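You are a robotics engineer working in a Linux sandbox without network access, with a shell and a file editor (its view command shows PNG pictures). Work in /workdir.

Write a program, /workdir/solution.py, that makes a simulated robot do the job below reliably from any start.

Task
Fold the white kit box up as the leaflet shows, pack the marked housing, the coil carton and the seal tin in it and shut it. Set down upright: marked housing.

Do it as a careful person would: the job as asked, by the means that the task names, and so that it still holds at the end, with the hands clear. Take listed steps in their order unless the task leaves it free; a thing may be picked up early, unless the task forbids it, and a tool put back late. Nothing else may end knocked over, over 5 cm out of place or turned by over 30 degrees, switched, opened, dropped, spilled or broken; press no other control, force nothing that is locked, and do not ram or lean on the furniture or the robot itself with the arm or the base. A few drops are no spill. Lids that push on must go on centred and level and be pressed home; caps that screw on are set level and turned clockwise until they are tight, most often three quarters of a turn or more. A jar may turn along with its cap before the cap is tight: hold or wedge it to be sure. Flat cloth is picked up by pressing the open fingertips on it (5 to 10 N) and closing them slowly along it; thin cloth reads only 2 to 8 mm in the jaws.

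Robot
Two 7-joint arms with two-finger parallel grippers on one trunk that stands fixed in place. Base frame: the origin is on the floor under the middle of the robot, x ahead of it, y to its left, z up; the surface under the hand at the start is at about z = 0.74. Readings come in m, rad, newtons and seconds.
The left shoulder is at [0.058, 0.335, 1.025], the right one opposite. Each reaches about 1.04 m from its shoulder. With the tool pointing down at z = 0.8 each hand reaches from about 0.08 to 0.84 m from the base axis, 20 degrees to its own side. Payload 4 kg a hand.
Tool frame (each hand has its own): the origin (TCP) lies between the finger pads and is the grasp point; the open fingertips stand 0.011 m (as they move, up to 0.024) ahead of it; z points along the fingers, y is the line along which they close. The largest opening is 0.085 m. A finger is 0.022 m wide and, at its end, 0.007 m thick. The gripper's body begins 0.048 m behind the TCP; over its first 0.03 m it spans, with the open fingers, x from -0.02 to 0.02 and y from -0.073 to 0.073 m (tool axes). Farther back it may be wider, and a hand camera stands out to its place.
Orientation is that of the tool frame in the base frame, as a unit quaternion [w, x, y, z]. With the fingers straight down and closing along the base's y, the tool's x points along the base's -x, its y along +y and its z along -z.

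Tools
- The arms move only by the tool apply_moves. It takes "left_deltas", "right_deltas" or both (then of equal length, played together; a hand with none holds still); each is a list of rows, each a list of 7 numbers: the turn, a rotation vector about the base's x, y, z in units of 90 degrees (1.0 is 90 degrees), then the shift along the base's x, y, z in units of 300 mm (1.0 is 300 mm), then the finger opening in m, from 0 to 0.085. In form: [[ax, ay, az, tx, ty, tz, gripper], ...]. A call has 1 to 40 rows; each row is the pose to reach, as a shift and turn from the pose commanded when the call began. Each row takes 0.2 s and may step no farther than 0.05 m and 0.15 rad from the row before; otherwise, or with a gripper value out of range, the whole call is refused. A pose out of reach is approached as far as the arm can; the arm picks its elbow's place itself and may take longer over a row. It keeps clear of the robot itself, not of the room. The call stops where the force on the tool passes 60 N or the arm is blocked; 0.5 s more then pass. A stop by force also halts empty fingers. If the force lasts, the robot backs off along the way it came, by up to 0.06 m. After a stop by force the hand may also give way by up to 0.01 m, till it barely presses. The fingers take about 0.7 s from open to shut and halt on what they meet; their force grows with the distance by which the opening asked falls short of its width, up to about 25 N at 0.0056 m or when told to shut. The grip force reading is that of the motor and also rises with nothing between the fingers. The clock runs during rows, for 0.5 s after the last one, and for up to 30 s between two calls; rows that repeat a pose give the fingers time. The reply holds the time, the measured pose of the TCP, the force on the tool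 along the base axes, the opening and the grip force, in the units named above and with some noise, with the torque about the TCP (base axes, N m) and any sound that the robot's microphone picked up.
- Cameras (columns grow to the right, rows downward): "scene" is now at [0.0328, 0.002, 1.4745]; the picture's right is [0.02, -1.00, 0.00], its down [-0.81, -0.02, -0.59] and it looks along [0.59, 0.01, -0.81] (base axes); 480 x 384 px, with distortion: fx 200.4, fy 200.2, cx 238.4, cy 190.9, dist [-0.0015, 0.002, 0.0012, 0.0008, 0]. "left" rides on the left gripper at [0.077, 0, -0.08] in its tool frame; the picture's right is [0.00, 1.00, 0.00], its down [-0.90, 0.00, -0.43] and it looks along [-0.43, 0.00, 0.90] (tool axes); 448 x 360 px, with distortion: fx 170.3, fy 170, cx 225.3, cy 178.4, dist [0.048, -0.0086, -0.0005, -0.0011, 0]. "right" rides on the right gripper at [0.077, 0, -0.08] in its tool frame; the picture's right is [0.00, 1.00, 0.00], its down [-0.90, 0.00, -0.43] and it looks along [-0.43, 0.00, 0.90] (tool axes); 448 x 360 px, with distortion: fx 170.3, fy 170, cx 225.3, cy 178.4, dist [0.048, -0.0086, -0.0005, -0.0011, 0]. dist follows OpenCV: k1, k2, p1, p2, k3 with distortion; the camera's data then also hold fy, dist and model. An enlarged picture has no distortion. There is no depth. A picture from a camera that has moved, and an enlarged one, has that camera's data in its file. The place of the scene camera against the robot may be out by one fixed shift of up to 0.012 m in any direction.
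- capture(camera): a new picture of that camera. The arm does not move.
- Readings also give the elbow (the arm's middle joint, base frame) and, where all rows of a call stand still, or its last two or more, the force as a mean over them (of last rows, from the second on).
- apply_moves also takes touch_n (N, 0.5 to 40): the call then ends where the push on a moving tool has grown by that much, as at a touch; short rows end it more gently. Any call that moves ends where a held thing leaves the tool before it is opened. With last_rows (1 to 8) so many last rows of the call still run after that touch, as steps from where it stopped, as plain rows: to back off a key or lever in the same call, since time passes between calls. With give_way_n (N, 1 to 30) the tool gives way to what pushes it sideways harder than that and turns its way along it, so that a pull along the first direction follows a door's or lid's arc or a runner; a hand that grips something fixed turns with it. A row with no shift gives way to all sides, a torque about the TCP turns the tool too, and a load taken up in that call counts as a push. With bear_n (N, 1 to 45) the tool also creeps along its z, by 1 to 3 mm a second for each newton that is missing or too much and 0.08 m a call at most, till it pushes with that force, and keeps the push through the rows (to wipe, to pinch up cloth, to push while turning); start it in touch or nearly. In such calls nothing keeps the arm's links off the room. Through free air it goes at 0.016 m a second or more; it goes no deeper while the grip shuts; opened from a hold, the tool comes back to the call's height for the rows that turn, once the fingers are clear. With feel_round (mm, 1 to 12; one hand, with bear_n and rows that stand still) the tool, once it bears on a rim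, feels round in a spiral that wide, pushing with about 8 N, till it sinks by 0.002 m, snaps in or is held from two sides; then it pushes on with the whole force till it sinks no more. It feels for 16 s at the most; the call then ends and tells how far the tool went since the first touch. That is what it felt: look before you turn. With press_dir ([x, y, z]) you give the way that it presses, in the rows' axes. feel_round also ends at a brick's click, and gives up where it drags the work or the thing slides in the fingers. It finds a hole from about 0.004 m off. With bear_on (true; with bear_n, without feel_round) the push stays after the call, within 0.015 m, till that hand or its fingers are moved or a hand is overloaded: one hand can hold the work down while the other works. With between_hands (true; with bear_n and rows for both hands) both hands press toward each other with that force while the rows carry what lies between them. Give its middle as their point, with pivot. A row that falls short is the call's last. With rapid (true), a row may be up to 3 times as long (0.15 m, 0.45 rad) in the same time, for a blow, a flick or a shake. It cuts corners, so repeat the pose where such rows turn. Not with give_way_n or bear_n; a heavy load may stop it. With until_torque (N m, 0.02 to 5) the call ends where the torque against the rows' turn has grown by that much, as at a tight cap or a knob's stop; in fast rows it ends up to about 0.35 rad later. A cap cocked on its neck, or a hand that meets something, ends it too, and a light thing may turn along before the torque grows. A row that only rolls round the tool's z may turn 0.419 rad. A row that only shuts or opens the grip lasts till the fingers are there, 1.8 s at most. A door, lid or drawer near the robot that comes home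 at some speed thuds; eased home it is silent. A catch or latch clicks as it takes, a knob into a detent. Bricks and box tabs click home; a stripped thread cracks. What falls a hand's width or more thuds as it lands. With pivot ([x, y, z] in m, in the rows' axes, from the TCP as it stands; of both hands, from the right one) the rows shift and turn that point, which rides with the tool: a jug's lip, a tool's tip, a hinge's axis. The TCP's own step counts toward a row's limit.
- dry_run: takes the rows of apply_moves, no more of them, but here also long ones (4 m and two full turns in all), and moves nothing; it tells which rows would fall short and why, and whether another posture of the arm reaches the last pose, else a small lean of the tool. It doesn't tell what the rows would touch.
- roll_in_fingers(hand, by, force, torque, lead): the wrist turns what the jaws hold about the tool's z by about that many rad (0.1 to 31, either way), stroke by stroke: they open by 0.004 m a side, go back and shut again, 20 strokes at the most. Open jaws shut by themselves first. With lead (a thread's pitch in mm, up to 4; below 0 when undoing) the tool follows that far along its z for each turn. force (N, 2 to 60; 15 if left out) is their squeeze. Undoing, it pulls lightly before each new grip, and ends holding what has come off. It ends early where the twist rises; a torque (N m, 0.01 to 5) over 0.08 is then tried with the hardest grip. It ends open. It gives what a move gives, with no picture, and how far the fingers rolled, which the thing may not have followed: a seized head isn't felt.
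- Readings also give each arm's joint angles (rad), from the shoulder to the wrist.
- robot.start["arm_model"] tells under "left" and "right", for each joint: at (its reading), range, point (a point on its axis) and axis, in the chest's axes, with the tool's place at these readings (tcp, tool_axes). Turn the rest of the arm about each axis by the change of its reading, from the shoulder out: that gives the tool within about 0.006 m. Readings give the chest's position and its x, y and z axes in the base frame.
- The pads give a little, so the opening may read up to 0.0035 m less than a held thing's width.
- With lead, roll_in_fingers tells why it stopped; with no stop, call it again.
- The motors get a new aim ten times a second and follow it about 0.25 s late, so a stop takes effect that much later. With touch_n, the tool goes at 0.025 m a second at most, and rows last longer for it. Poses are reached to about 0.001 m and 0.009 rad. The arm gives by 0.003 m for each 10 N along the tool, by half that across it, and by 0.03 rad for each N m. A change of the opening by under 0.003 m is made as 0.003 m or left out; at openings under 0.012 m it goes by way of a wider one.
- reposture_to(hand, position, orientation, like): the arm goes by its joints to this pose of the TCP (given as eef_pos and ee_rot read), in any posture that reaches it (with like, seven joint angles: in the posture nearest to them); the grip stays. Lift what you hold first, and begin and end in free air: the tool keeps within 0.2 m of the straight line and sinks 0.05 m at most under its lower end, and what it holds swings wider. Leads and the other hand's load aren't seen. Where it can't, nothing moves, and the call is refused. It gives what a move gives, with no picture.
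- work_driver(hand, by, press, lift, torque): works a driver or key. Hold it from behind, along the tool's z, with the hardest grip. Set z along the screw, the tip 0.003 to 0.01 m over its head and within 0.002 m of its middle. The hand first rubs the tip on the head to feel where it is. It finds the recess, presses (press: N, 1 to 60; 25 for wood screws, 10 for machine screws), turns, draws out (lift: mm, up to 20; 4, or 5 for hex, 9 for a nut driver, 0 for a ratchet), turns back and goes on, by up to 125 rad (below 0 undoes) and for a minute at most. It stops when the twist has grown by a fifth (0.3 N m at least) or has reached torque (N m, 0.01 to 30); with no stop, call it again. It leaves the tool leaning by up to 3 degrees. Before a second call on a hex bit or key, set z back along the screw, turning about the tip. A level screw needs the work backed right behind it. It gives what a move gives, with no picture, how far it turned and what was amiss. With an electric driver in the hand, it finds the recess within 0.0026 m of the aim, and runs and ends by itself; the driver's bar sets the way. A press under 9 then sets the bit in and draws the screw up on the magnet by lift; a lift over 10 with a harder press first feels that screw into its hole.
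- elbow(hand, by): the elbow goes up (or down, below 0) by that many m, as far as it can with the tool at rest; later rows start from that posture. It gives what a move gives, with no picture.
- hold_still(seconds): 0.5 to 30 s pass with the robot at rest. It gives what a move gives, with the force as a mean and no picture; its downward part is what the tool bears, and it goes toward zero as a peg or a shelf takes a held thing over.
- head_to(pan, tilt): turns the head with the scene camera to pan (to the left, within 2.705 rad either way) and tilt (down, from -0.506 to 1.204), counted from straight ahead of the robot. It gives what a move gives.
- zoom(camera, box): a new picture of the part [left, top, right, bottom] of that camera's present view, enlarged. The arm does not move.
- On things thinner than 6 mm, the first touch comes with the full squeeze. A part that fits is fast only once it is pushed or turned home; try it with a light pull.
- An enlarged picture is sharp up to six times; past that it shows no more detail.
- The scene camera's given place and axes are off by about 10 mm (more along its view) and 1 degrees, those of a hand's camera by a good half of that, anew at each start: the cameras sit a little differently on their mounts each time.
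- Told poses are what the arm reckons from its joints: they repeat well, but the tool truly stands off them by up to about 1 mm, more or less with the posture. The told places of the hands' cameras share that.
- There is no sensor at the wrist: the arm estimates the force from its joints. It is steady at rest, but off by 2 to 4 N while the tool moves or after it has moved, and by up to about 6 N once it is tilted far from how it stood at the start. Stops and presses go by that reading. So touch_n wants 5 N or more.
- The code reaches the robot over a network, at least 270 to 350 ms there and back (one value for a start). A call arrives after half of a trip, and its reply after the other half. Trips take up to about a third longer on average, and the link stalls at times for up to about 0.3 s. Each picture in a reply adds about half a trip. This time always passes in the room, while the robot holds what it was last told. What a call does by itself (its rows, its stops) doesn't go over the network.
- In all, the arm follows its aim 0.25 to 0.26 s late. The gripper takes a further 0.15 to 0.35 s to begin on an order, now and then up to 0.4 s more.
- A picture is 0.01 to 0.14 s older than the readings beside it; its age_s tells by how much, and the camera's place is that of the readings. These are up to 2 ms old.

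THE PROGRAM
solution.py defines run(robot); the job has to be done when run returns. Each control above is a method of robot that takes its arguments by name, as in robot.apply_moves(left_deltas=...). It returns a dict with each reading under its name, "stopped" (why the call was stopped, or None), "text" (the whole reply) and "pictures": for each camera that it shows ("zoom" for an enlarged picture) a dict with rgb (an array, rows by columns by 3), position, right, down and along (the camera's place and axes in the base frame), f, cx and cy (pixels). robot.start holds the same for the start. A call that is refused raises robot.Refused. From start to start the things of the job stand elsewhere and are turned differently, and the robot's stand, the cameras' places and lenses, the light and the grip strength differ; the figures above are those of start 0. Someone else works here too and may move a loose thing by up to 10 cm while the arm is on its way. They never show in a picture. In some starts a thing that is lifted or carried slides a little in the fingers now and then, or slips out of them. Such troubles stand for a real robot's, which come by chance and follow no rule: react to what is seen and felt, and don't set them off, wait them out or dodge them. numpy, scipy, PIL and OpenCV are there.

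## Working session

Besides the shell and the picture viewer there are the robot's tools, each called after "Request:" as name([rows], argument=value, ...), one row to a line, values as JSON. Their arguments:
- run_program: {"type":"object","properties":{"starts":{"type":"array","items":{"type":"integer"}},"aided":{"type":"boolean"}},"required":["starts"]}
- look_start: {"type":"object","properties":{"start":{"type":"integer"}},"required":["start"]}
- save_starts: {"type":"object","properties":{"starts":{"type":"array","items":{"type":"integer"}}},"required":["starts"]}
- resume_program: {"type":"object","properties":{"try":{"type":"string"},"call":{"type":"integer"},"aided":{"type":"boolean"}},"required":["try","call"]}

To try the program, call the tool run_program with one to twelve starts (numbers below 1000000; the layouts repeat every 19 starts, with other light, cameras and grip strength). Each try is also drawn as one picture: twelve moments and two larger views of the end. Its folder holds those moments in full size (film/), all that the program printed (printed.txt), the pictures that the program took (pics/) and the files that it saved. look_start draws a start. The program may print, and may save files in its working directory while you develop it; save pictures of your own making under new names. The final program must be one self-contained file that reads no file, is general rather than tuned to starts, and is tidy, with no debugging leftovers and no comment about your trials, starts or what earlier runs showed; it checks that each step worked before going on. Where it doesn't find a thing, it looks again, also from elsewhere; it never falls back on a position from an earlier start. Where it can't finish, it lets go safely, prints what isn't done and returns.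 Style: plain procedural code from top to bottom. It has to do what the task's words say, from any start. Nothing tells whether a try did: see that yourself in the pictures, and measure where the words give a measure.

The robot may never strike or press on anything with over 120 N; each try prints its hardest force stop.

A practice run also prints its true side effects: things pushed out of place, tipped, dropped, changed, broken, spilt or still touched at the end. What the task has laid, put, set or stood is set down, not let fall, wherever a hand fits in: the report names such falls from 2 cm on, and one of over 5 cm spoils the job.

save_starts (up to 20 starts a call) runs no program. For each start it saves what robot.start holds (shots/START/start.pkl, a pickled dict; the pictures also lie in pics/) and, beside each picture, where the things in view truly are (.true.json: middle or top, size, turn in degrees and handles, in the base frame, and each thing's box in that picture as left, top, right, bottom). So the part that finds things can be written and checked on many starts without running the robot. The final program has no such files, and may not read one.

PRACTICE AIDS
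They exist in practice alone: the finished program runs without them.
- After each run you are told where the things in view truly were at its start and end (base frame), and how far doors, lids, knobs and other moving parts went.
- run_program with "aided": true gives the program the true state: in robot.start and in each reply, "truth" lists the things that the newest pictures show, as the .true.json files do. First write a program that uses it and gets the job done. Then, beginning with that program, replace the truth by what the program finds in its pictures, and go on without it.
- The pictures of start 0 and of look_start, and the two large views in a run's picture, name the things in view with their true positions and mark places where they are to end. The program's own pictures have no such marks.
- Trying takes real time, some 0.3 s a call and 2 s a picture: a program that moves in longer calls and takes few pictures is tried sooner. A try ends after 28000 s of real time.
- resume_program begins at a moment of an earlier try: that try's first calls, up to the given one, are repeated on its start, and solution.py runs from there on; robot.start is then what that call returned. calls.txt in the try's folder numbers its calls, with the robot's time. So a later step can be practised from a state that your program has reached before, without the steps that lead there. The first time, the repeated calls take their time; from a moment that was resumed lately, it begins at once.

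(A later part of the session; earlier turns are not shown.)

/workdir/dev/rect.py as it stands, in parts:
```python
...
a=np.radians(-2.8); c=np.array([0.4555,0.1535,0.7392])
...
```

```bash
cd /workdir; cp dev/steps2.py dev/steps2_lidok.py; ls pics dev; cat geo.py | head -60; cat dev/top.py; python3 - <<'E'
import json,pickle,numpy as np
for s in range(19):
    T=[]
    for c in ('scene','left','right'):
        t=json.load(open(f'shots/{s}/pics/000_{c}.true.json')); T+= t if isinstance(t,list) else t['things']
    D={t['name']:t for t in T}
    st=pickle.load(open(f'shots/{s}/start.pkl','rb'))
    f=lambda n:'%s %s %s'%(D[n]['centre'],D[n]['size'],D[n]['yaw']) if n in D else None
    print(s,f('white kit box'),'|',[D[n]['size'] for n in ('marked housing','coil carton','seal tin')], f('leaflet'), st['head pan, tilt'], [n for n in D if not n.startswith('white') and n not in('marked housing','coil carton','seal tin','leaflet')])
E
```

```text
dev:
e1.py
e2.py
e3.py
e4.py
e5.py
e6.py
k1.py
last.sh
lib.py
mk.py
rect.py
steps.py
steps2.py
steps2_lidok.py
top.py

pics:
a.png
all_scene.png
b.png
leaflet.png
z.png
import json,glob,numpy as np
from collections import defaultdict
D=defaultdict(list)
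for s in range(19):
    th={}
    for c in ['scene','left','right']:
        for t in json.load(open(f'shots/{s}/pics/000_{c}.true.json'))['things']:
            th[t['name']]=t
    b=th['white kit box']; a=np.radians(b['yaw']); c=np.array(b['centre'])
    R=np.array([[np.cos(a),-np.sin(a),0],[np.sin(a),np.cos(a),0],[0,0,1]])
    for n,t in th.items():
        if 'moves' in t:
            h=t.get('handles',[[np.nan]*3])[0]
            D[n].append(np.r_[(np.array(t['centre'])-c)@R*1000,(np.array(t['pivot'])-c)@R*1000,np.array(t['axis'])@R,(np.array(h)-c)@R*1000, t['shut_open']])
np.set_printoptions(precision=1,suppress=True,linewidth=200)
for n in sorted(D):
    A=np.array(D[n]); m=A.mean(0)
    print(f'{n[14:]:16s}',len(A),'centre',m[:2],'pivot',m[3:5],'axis',m[6:8],'handle',m[9:11],m[12:], 'sd',A.std(0)[3:5])
import pickle,cv2,numpy as np
I=[]
for s in range(19):
    p=pickle.load(open(f'shots/{s}/start.pkl','rb'))['pictures']['scene']
    Y,X=np.meshgrid(np.arange(0.7,-0.4,-0.003),np.arange(0.95,0.1,-0.003))
    D=np.stack([X,Y,X*0+0.74],-1)-p['position']; z=D@p['along']
    im=cv2.remap(p['rgb'][...,::-1].copy(),(p['cx']+p['f']*(D@p['right'])/z).astype('f'),(p['cy']+p['f']*(D@p['down'])/z).astype('f'),cv2.INTER_CUBIC)
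    for x in np.arange(0.2,0.9,0.1): cv2.line(im,(0,int((0.95-x)/0.003)),(15,int((0.95-x)/0.003)),(0,255,255)); cv2.putText(im,'%.1f'%x,(16,int((0.95-x)/0.003)+3),0,0.3,(0,255,255))
    for y in np.arange(-0.3,0.7,0.1): cv2.line(im,(int((0.7-y)/0.003),272),(int((0.7-y)/0.003),283),(0,255,255) if abs(y)>0.01 else (0,0,255))
    cv2.putText(im,str(s),(330,20),0,0.7,(0,255,0),2); I.append(im)
I.append(I[0]*0)
cv2.imwrite('pics/a.png',np.vstack([np.hstack(I[r*5:r*5+5]) for r in range(4)]))
0 [0.553, 0.071, 0.741] [0.163, 0.123, 0.003] -147.0 | [[0.06, 0.028, 0.032], [0.05, 0.036, 0.03], [0.048, 0.048, 0.021]] None [0.023, 0.944] ['red plug']
1 [0.336, 0.071, 0.741] [0.163, 0.123, 0.003] -6.0 | [[0.06, 0.028, 0.032], [0.05, 0.036, 0.03], [0.048, 0.048, 0.021]] [0.757, 0.202, 0.873] [0.42, 0.193, 0.265] -85.0 [0.105, 1.089] []
2 [0.402, 0.226, 0.741] [0.163, 0.123, 0.003] -9.0 | [[0.06, 0.028, 0.032], [0.05, 0.036, 0.03], [0.048, 0.048, 0.021]] [0.695, 0.298, 0.873] [0.42, 0.193, 0.265] -85.0 [-0.136, 1.143] ['red air hose']
3 [0.5, 0.157, 0.741] [0.163, 0.123, 0.003] 58.0 | [[0.06, 0.028, 0.032], [0.05, 0.036, 0.03], [0.048, 0.048, 0.021]] None [0.148, 1.044] ['red air hose', 'red plug']
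4 [0.477, 0.155, 0.741] [0.163, 0.123, 0.003] 5.0 | [[0.06, 0.028, 0.032], [0.05, 0.036, 0.03], [0.048, 0.048, 0.021]] [0.775, 0.087, 0.873] [0.42, 0.193, 0.265] -86.0 [0.023, 1.119] []
5 [0.502, 0.044, 0.741] [0.163, 0.123, 0.003] -126.0 | [[0.06, 0.028, 0.032], [0.05, 0.036, 0.03], [0.048, 0.048, 0.021]] None [-0.279, 0.949] ['red plug']
6 [0.4, 0.19, 0.741] [0.163, 0.123, 0.003] 38.0 | [[0.06, 0.028, 0.032], [0.05, 0.036, 0.03], [0.048, 0.048, 0.021]] None [0.229, 1.007] ['red air hose', 'red plug']
7 [0.388, 0.206, 0.741] [0.163, 0.123, 0.003] 20.0 | [[0.06, 0.028, 0.032], [0.05, 0.036, 0.03], [0.048, 0.048, 0.021]] [0.725, 0.228, 0.873] [0.42, 0.193, 0.265] -101.0 [0.367, 1.134] []
8 [0.376, 0.166, 0.741] [0.163, 0.123, 0.003] 175.0 | [[0.06, 0.028, 0.032], [0.05, 0.036, 0.03], [0.048, 0.048, 0.021]] [0.696, 0.18, 0.873] [0.42, 0.193, 0.265] -103.0 [-0.007, 1.075] []
9 [0.458, 0.259, 0.741] [0.163, 0.123, 0.003] -13.0 | [[0.06, 0.028, 0.032], [0.05, 0.036, 0.03], [0.048, 0.048, 0.021]] None [0.047, 1.08] []
10 [0.396, 0.129, 0.741] [0.163, 0.123, 0.003] -2.0 | [[0.06, 0.028, 0.032], [0.05, 0.036, 0.03], [0.048, 0.048, 0.021]] [0.763, 0.189, 0.873] [0.42, 0.193, 0.265] -94.0 [0.253, 1.052] []
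11 [0.595, 0.2, 0.741] [0.163, 0.123, 0.003] 174.0 | [[0.06, 0.028, 0.032], [0.05, 0.036, 0.03], [0.048, 0.048, 0.021]] None [0.017, 0.857] []
12 [0.454, 0.152, 0.741] [0.163, 0.123, 0.003] -3.0 | [[0.06, 0.028, 0.032], [0.05, 0.036, 0.03], [0.048, 0.048, 0.021]] [0.769, 0.034, 0.873] [0.42, 0.193, 0.265] -96.0 [0.079, 1.049] []
13 [0.398, 0.152, 0.741] [0.163, 0.123, 0.003] 21.0 | [[0.06, 0.028, 0.032], [0.05, 0.036, 0.03], [0.048, 0.048, 0.021]] [0.773, 0.239, 0.873] [0.42, 0.193, 0.265] -87.0 [-0.199, 1.054] ['red air hose']
14 [0.363, 0.138, 0.741] [0.163, 0.123, 0.003] -11.0 | [[0.06, 0.028, 0.032], [0.05, 0.036, 0.03], [0.048, 0.048, 0.021]] [0.711, 0.123, 0.873] [0.42, 0.193, 0.265] -98.0 [0.326, 1.201] []
15 [0.504, 0.144, 0.741] [0.163, 0.123, 0.003] -15.0 | [[0.06, 0.028, 0.032], [0.05, 0.036, 0.03], [0.048, 0.048, 0.021]] None [-0.091, 0.955] ['red plug']
16 [0.393, 0.183, 0.741] [0.163, 0.123, 0.003] 24.0 | [[0.06, 0.028, 0.032], [0.05, 0.036, 0.03], [0.048, 0.048, 0.021]] None [-0.024, 1.07] []
17 [0.437, 0.082, 0.741] [0.163, 0.123, 0.003] 18.0 | [[0.06, 0.028, 0.032], [0.05, 0.036, 0.03], [0.048, 0.048, 0.021]] [0.759, 0.083, 0.873] [0.42, 0.193, 0.265] -96.0 [-0.264, 1.147] []
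18 [0.459, 0.2, 0.741] [0.163, 0.123, 0.003] -5.0 | [[0.06, 0.028, 0.032], [0.05, 0.036, 0.03], [0.048, 0.048, 0.021]] [0.721, 0.223, 0.873] [0.42, 0.193, 0.265] -91.0 [-0.002, 1.052] ['red air hose']
```

```bash
cd /workdir; python3 dev/top.py
```

```text
(no output)
```

View /workdir/pics/a.png

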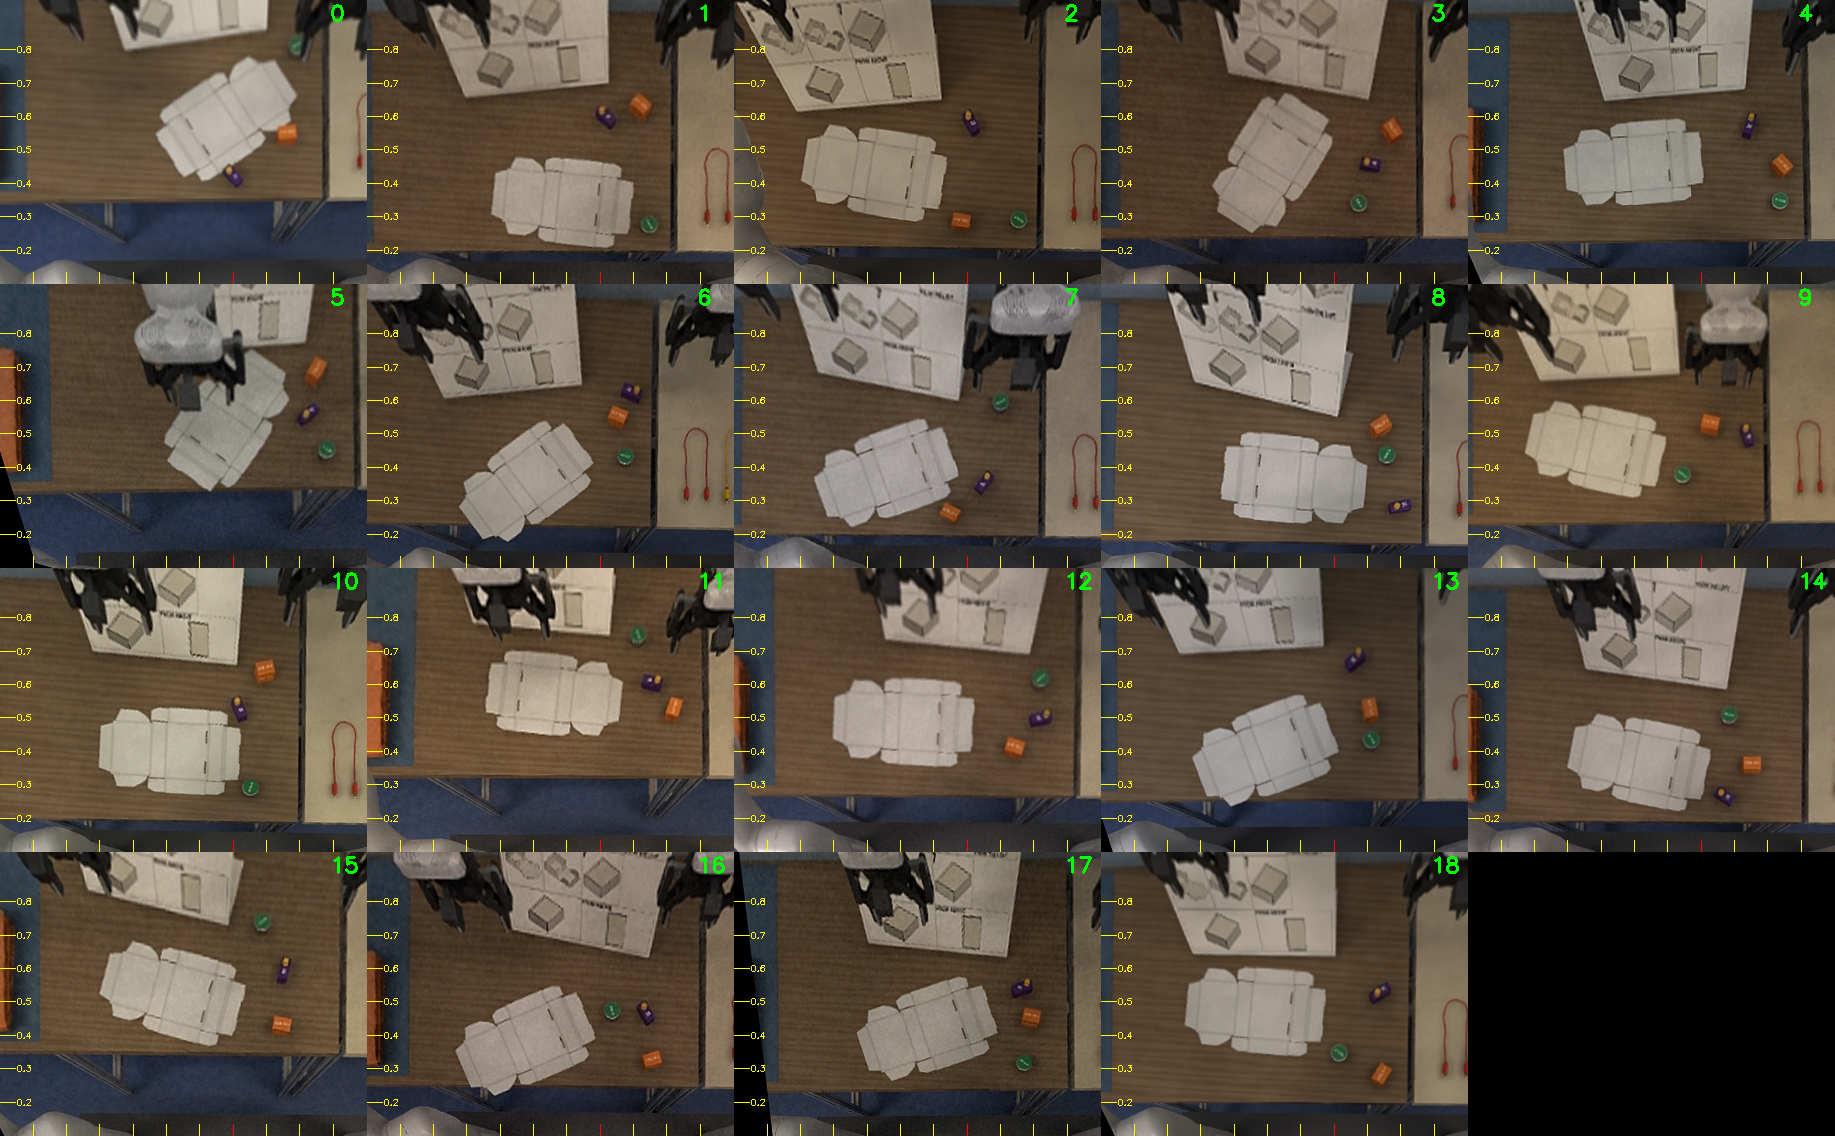

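```bash
cd /workdir; python3 - <<'E'
import cv2,glob,numpy as np
F=[sorted(glob.glob(f'runs/{r:03d}_start12/pics/*zoom.png'))[k] for r,k in ((20,-1),(23,-1),(26,-1),(27,-1),(35,0),(35,-1))]
print(F)
I=[cv2.imread(f) for f in F]
cv2.imwrite('pics/a.png',np.vstack([np.hstack(I[:3]),np.hstack(I[3:])]))
E
cat $(ls runs/035_start12/pics/*zoom.json | tail -1); cat dev/rect.py | head -30
```

```text
['runs/020_start12/pics/079_zoom.png', 'runs/023_start12/pics/100_zoom.png', 'runs/026_start12/pics/113_zoom.png', 'runs/027_start12/pics/165_zoom.png', 'runs/035_start12/pics/197_zoom.png', 'runs/035_start12/pics/214_zoom.png']
{"position": [0.0238, 0.0062, 1.4657], "right": [0.0777, -0.997, 0.0], "down": [-0.8644, -0.0673, -0.4983], "along": [0.4968, 0.0387, -0.867], "f": 806.9, "cx": 361.4, "cy": 227.7, "age_s": 0.02}import cv2,numpy as np,glob,json
d='runs/004_start12/pics/'
F=sorted(glob.glob(d+'*zoom.png'))[:6]
a=np.radians(-2.8); c=np.array([0.4555,0.1535,0.7392])
s=3.0
X,Y=np.meshgrid(np.arange(-140,140,1/s),np.arange(265,-170,-1/s))
P=np.stack([c[0]+(X*np.cos(a)-Y*np.sin(a))/1000,c[1]+(X*np.sin(a)+Y*np.cos(a))/1000,np.full_like(X,c[2])],-1)
out=np.zeros(X.shape+(3,),np.uint8); best=np.full(X.shape,1e9)
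for f in F:
    p=json.load(open(f[:-3]+'json')); im=cv2.imread(f)
    D=P-np.array(p['position'])
    z=D@np.array(p['along'])
    u=p['cx']+p['f']*(D@np.array(p['right']))/z; v=p['cy']+p['f']*(D@np.array(p['down']))/z
    ok=(u>0)&(v>0)&(u<im.shape[1]-1)&(v<im.shape[0]-1)
    w=np.linalg.norm(D,axis=-1); m=ok&(w<best)
    out[m]=cv2.remap(im,u.astype('f'),v.astype('f'),cv2.INTER_CUBIC)[m]; best[m]=w[m]
for x in range(-140,141,20):
    cv2.line(out,(int((x+140)*s),0),(int((x+140)*s),12),(0,255,255),1); cv2.putText(out,str(x),(int((x+140)*s)-10,24),0,0.35,(0,255,255))
for y in range(-160,261,20):
    cv2.line(out,(0,int((265-y)*s)),(12,int((265-y)*s)),(0,255,255),1); cv2.putText(out,str(y),(14,int((265-y)*s)+4),0,0.35,(0,255,255))
cv2.imwrite('pics/a.png',out)
```

View /workdir/pics/a.png

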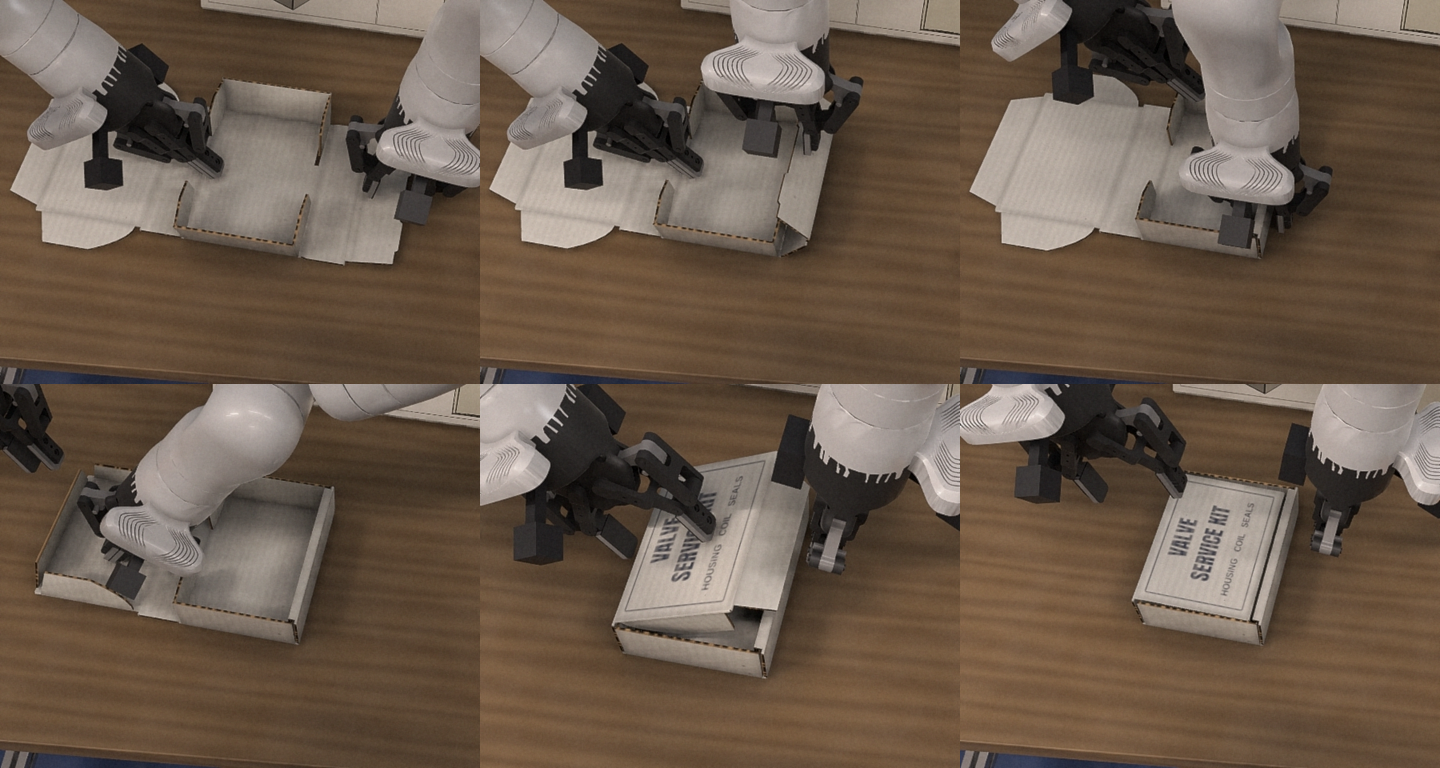

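```bash
cd /workdir; python3 - <<'E'
import cv2,numpy as np,pickle
I=[]
for s in (0,2,9,13,17):
    st=pickle.load(open(f'shots/{s}/start.pkl','rb'))
    row=[]
    for c in ('scene','left','right'):
        row.append(cv2.resize(st['pictures'][c]['rgb'][...,::-1],(400,320)))
    I.append(np.vstack(row))
    print(s,{k:(v if np.size(v)<6 else '') for k,v in st['pictures']['left'].items() if k in('f','fy','cx','cy','dist','model')})
cv2.imwrite('pics/a.png',np.hstack(I))
m=st['arm_model']['left']; print(m['range'], m['at']); print(np.array(m['point'])); print(m['tcp'])
print([k for k in st])
E
```

```text
0 {'f': 170.3, 'cx': 225.3, 'cy': 178.4, 'fy': 170.0, 'dist': array([ 0.048 , -0.0086, -0.0005, -0.0011,  0.    ]), 'model': 'radial'}
2 {'f': 170.3, 'cx': 225.3, 'cy': 178.4, 'fy': 170.0, 'dist': array([ 0.048 , -0.0086, -0.0005, -0.0011,  0.    ]), 'model': 'radial'}
9 {'f': 170.3, 'cx': 225.3, 'cy': 178.4, 'fy': 170.0, 'dist': array([ 0.048 , -0.0086, -0.0005, -0.0011,  0.    ]), 'model': 'radial'}
13 {'f': 170.3, 'cx': 225.3, 'cy': 178.4, 'fy': 170.0, 'dist': array([ 0.048 , -0.0086, -0.0005, -0.0011,  0.    ]), 'model': 'radial'}
17 {'f': 170.3, 'cx': 225.3, 'cy': 178.4, 'fy': 170.0, 'dist': array([ 0.048 , -0.0086, -0.0005, -0.0011,  0.    ]), 'model': 'radial'}
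[[-3.05433, 3.05433], [-2.19911, 2.19911], [-3.05433, 3.05433], [0.03491, 2.53073], [-3.05433, 3.05433], [-2.04204, 2.04204], [-3.05433, 3.05433]] [0.05061, 0.59149, -0.58486, 1.37916, 0.32934, 1.26746, 2.48605]
[[ 0.06    0.33   -0.1284]
 [ 0.0603  0.3354  0.    ]
 [ 0.1778  0.3358  0.1746]
 [ 0.2917  0.3247  0.3512]
 [ 0.4464  0.1985  0.291 ]
 [ 0.5265  0.1368  0.2594]
 [ 0.5265  0.1367  0.0919]]
[0.5266, 0.1368, -0.0501]
['stopped', 'text', 't', 'left_eef_pos', 'left_ee_rot', 'left_wrist_force', 'left_torque', 'left_gripper_width', 'left_grasp_force', 'left_joint angles', 'left_elbow', 'right_eef_pos', 'right_ee_rot', 'right_wrist_force', 'right_torque', 'right_gripper_width', 'right_grasp_force', 'right_joint angles', 'right_elbow', 'chest position', 'chest axes', 'head pan, tilt', 'pictures', 'arm_model']
```

View /workdir/pics/a.png

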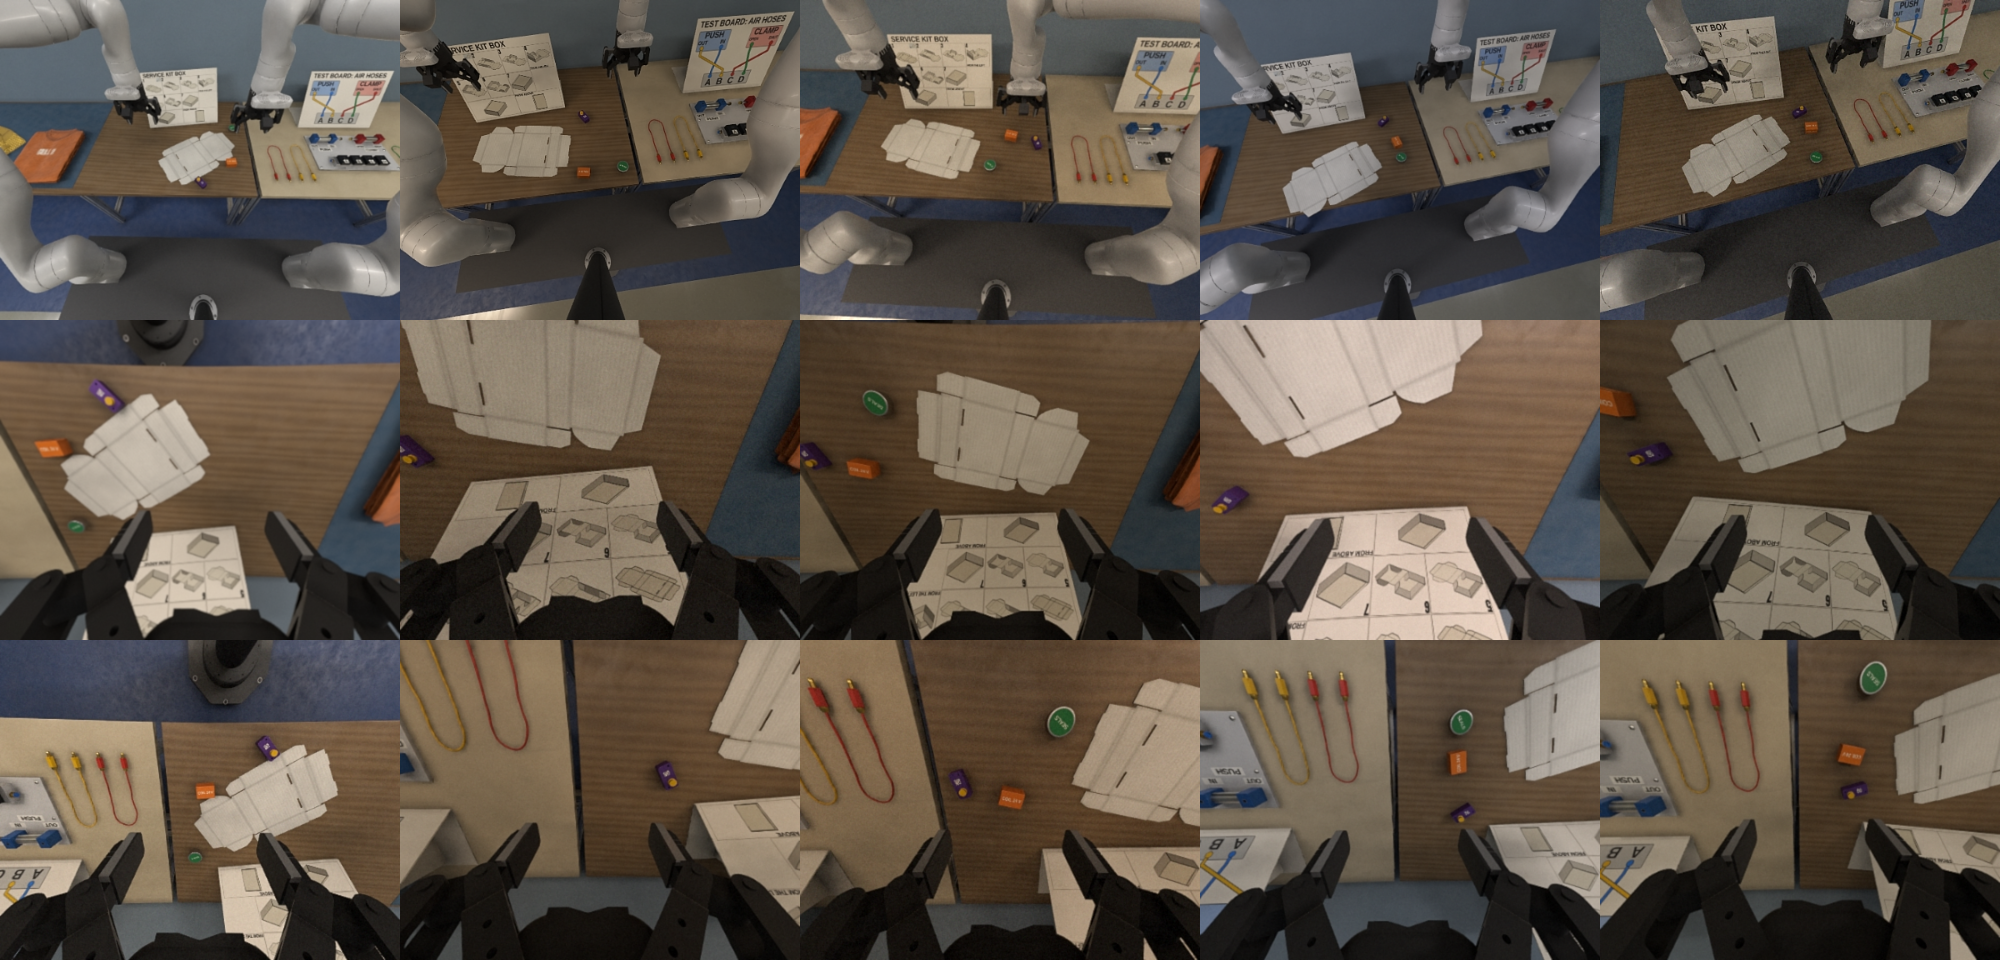

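View /workdir/pics/leaflet.png

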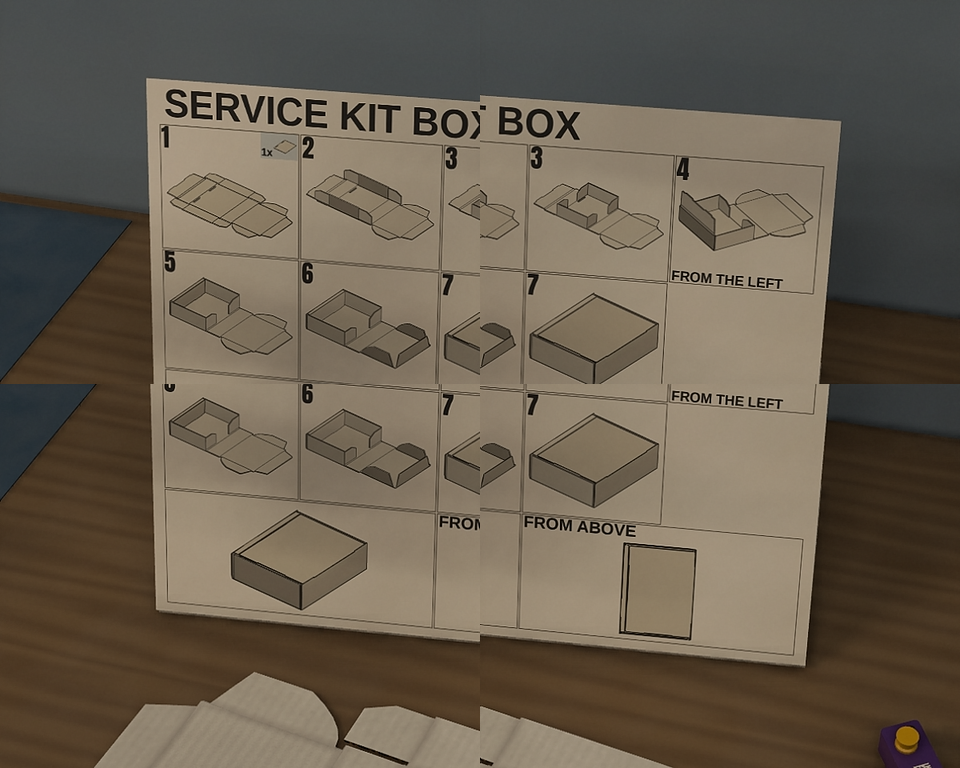

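```bash
cd /workdir; cat > dev/layout.py <<'E'
import numpy as np
from scipy.optimize import differential_evolution
def rot(a): a=np.radians(a); return np.array([[np.cos(a),-np.sin(a)],[np.sin(a),np.cos(a)]])
def sd_rect(P,c,a,l,w,r=0):
    q=np.abs((P-c)@rot(a))-[l/2-r,w/2-r]
    return np.linalg.norm(np.maximum(q,0),axis=1)+np.minimum(q.max(1),0)-r
def outline(c,a,l,w,r=0):
    if r: t=np.linspace(0,2*np.pi,24); return c+r*np.c_[np.cos(t),np.sin(t)]
    t=np.linspace(-.5,.5,7); P=np.r_[np.c_[t*l,t*0+w/2],np.c_[t*l,t*0-w/2],np.c_[t*0+l/2,t*w],np.c_[t*0-l/2,t*w]]
    return c+P@rot(a).T
IT=[(60,28,0,32,13),(50,36,0,30,15),(48,48,24,21,7)]  # length,width,round,height,fingertip height
def ext(h): return 13.5+max(0,h-6)*17.5/39 if h>0 else -1e3
def clear(v,show=False):
    out=[]
    for i,(l,w,r,H,tz) in enumerate(IT):
        c,a=v[3*i:3*i+2],v[3*i+2]; O=outline(c,a,l,w,r)
        out+=[71-np.abs(O[:,0]).max(), O[:,1].min()+44, 52-O[:,1].max()]
        g=w+6
        F=outline(c,a,24,g+2*ext(43-tz))
        out+=[79-np.abs(F[:,0]).max(), F[:,1].min()+53, 56-F[:,1].max()]
        for j in range(i):
            l2,w2,r2,H2,_=IT[j]; c2,a2=v[3*j:3*j+2],v[3*j+2]
            out.append(min(sd_rect(O,c2,a2,l2,w2,r2).min(),sd_rect(outline(c2,a2,l2,w2,r2),c,a,l,w,r).min()))
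            F=outline(c,a,24,g+2*ext(H2-tz))
            out.append(min(sd_rect(F,c2,a2,l2,w2,r2).min(),sd_rect(outline(c2,a2,l2,w2,r2),c,a,24,g+2*ext(H2-tz)).min()))
    if show: print(np.round(out,1))
    return min(out)
if __name__=='__main__':
  for seed in range(6):
    R=differential_evolution(lambda v:-clear(v),[(-55,55),(-30,35),(0,180)]*3,seed=seed,maxiter=250,popsize=12,tol=1e-4,polish=False)
    print(round(-R.fun,1),np.round(R.x)); 
E
timeout 550 python3 dev/layout.py
```

```text
-0.1 [-38. -12.   0. -32.  27.  90.  29.   2. 152.]
2.3 [ 36.  -8.  14. -44.  -6. 180.   4.  26.  89.]
1.1 [ 37.  21.  90. -34.  26.  90.  -0. -19.  82.]
1.0 [ 39.  19. 130. -34.  26.  90.  -0. -19.  82.]
2.3 [-36.  -8. 166.  44.  -6. 180.  -4.  26.  91.]
0.3 [-40. -12. 132.  33.  22. 113.  -7.   8.  44.]
```

```bash
cd /workdir; cat > dev/w1.py <<'E'
import cv2,glob,numpy as np,pickle
def ramp(v,a,b): return np.clip((v-a)/(b-a),0,1)
def whiteness(rgb):
    im=cv2.GaussianBlur(rgb.astype(np.float32),(0,0),0.6)+1
    px=im[::3,::3].reshape(-1,3)
    warm=px[(px[:,0]>px[:,2]*1.1)&(px[:,0]>25)]
    k=warm[:,0]/warm[:,2]
    wood=np.median(warm[k>np.percentile(k,60)],0)
    br=px[(px.min(1)>1.9*wood[2])]
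    card=np.median(br[br[:,1]>np.median(br[:,1])],0)
    rel=im/card; w=wood/card
    q=rel.min(2)/rel.max(2); q0=w.min()/w.max()
    return ramp(q,q0+0.25*(1-q0),q0+0.85*(1-q0))*ramp(rel.min(2),0.8*w.min(),1.2*w.min()), wood, card, q0
F=[sorted(glob.glob(f'runs/{r:03d}_start12/pics/*zoom.png'))[k] for r,k in ((20,-1),(27,-1),(35,-1))]
I=[cv2.imread(f)[...,::-1] for f in F]
for s,c in ((0,'left'),(2,'left'),(9,'right'),(17,'left'),(13,'left')):
    I.append(cv2.resize(pickle.load(open(f'shots/{s}/start.pkl','rb'))['pictures'][c]['rgb'][:200,100:348],(480,384)))
O=[]
for i in I:
    w,*r=whiteness(i); print(r); O.append((w*255).astype('uint8'))
cv2.imwrite('pics/a.png',np.vstack([np.hstack(O[:4]),np.hstack(O[4:])]))
E
python3 dev/w1.py
```

```text
[array([94.09056 , 71.912735, 51.471325], dtype=float32), array([161.93465, 151.55731, 143.96228], dtype=float32), np.float32(0.6153332)]
[array([94.14635 , 72.15171 , 51.621014], dtype=float32), array([161.96825, 151.31648, 145.05359], dtype=float32), np.float32(0.6122439)]
[array([113.59073,  86.62287,  62.22961], dtype=float32), array([183.46107, 172.43884, 164.67262], dtype=float32), np.float32(0.61034685)]
[array([111.93159 ,  88.030174,  63.861244], dtype=float32), array([197.7507 , 187.03336, 172.17407], dtype=float32), np.float32(0.6552922)]
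[array([83.22432 , 62.65869 , 41.971558], dtype=float32), array([148.82828, 135.39935, 116.31113], dtype=float32), np.float32(0.64531094)]
[array([85.05387 , 61.592876, 39.993805], dtype=float32), array([161.75809 , 142.20981 , 119.364685], dtype=float32), np.float32(0.6372191)]
[array([72.7796 , 56.86164, 38.58618], dtype=float32), array([137.05142 , 130.10449 , 115.890564], dtype=float32), np.float32(0.6269856)]
[array([117.165955,  89.20085 ,  65.107544], dtype=float32), array([213.93964, 196.55074, 183.85416], dtype=float32), np.float32(0.6466178)]
```

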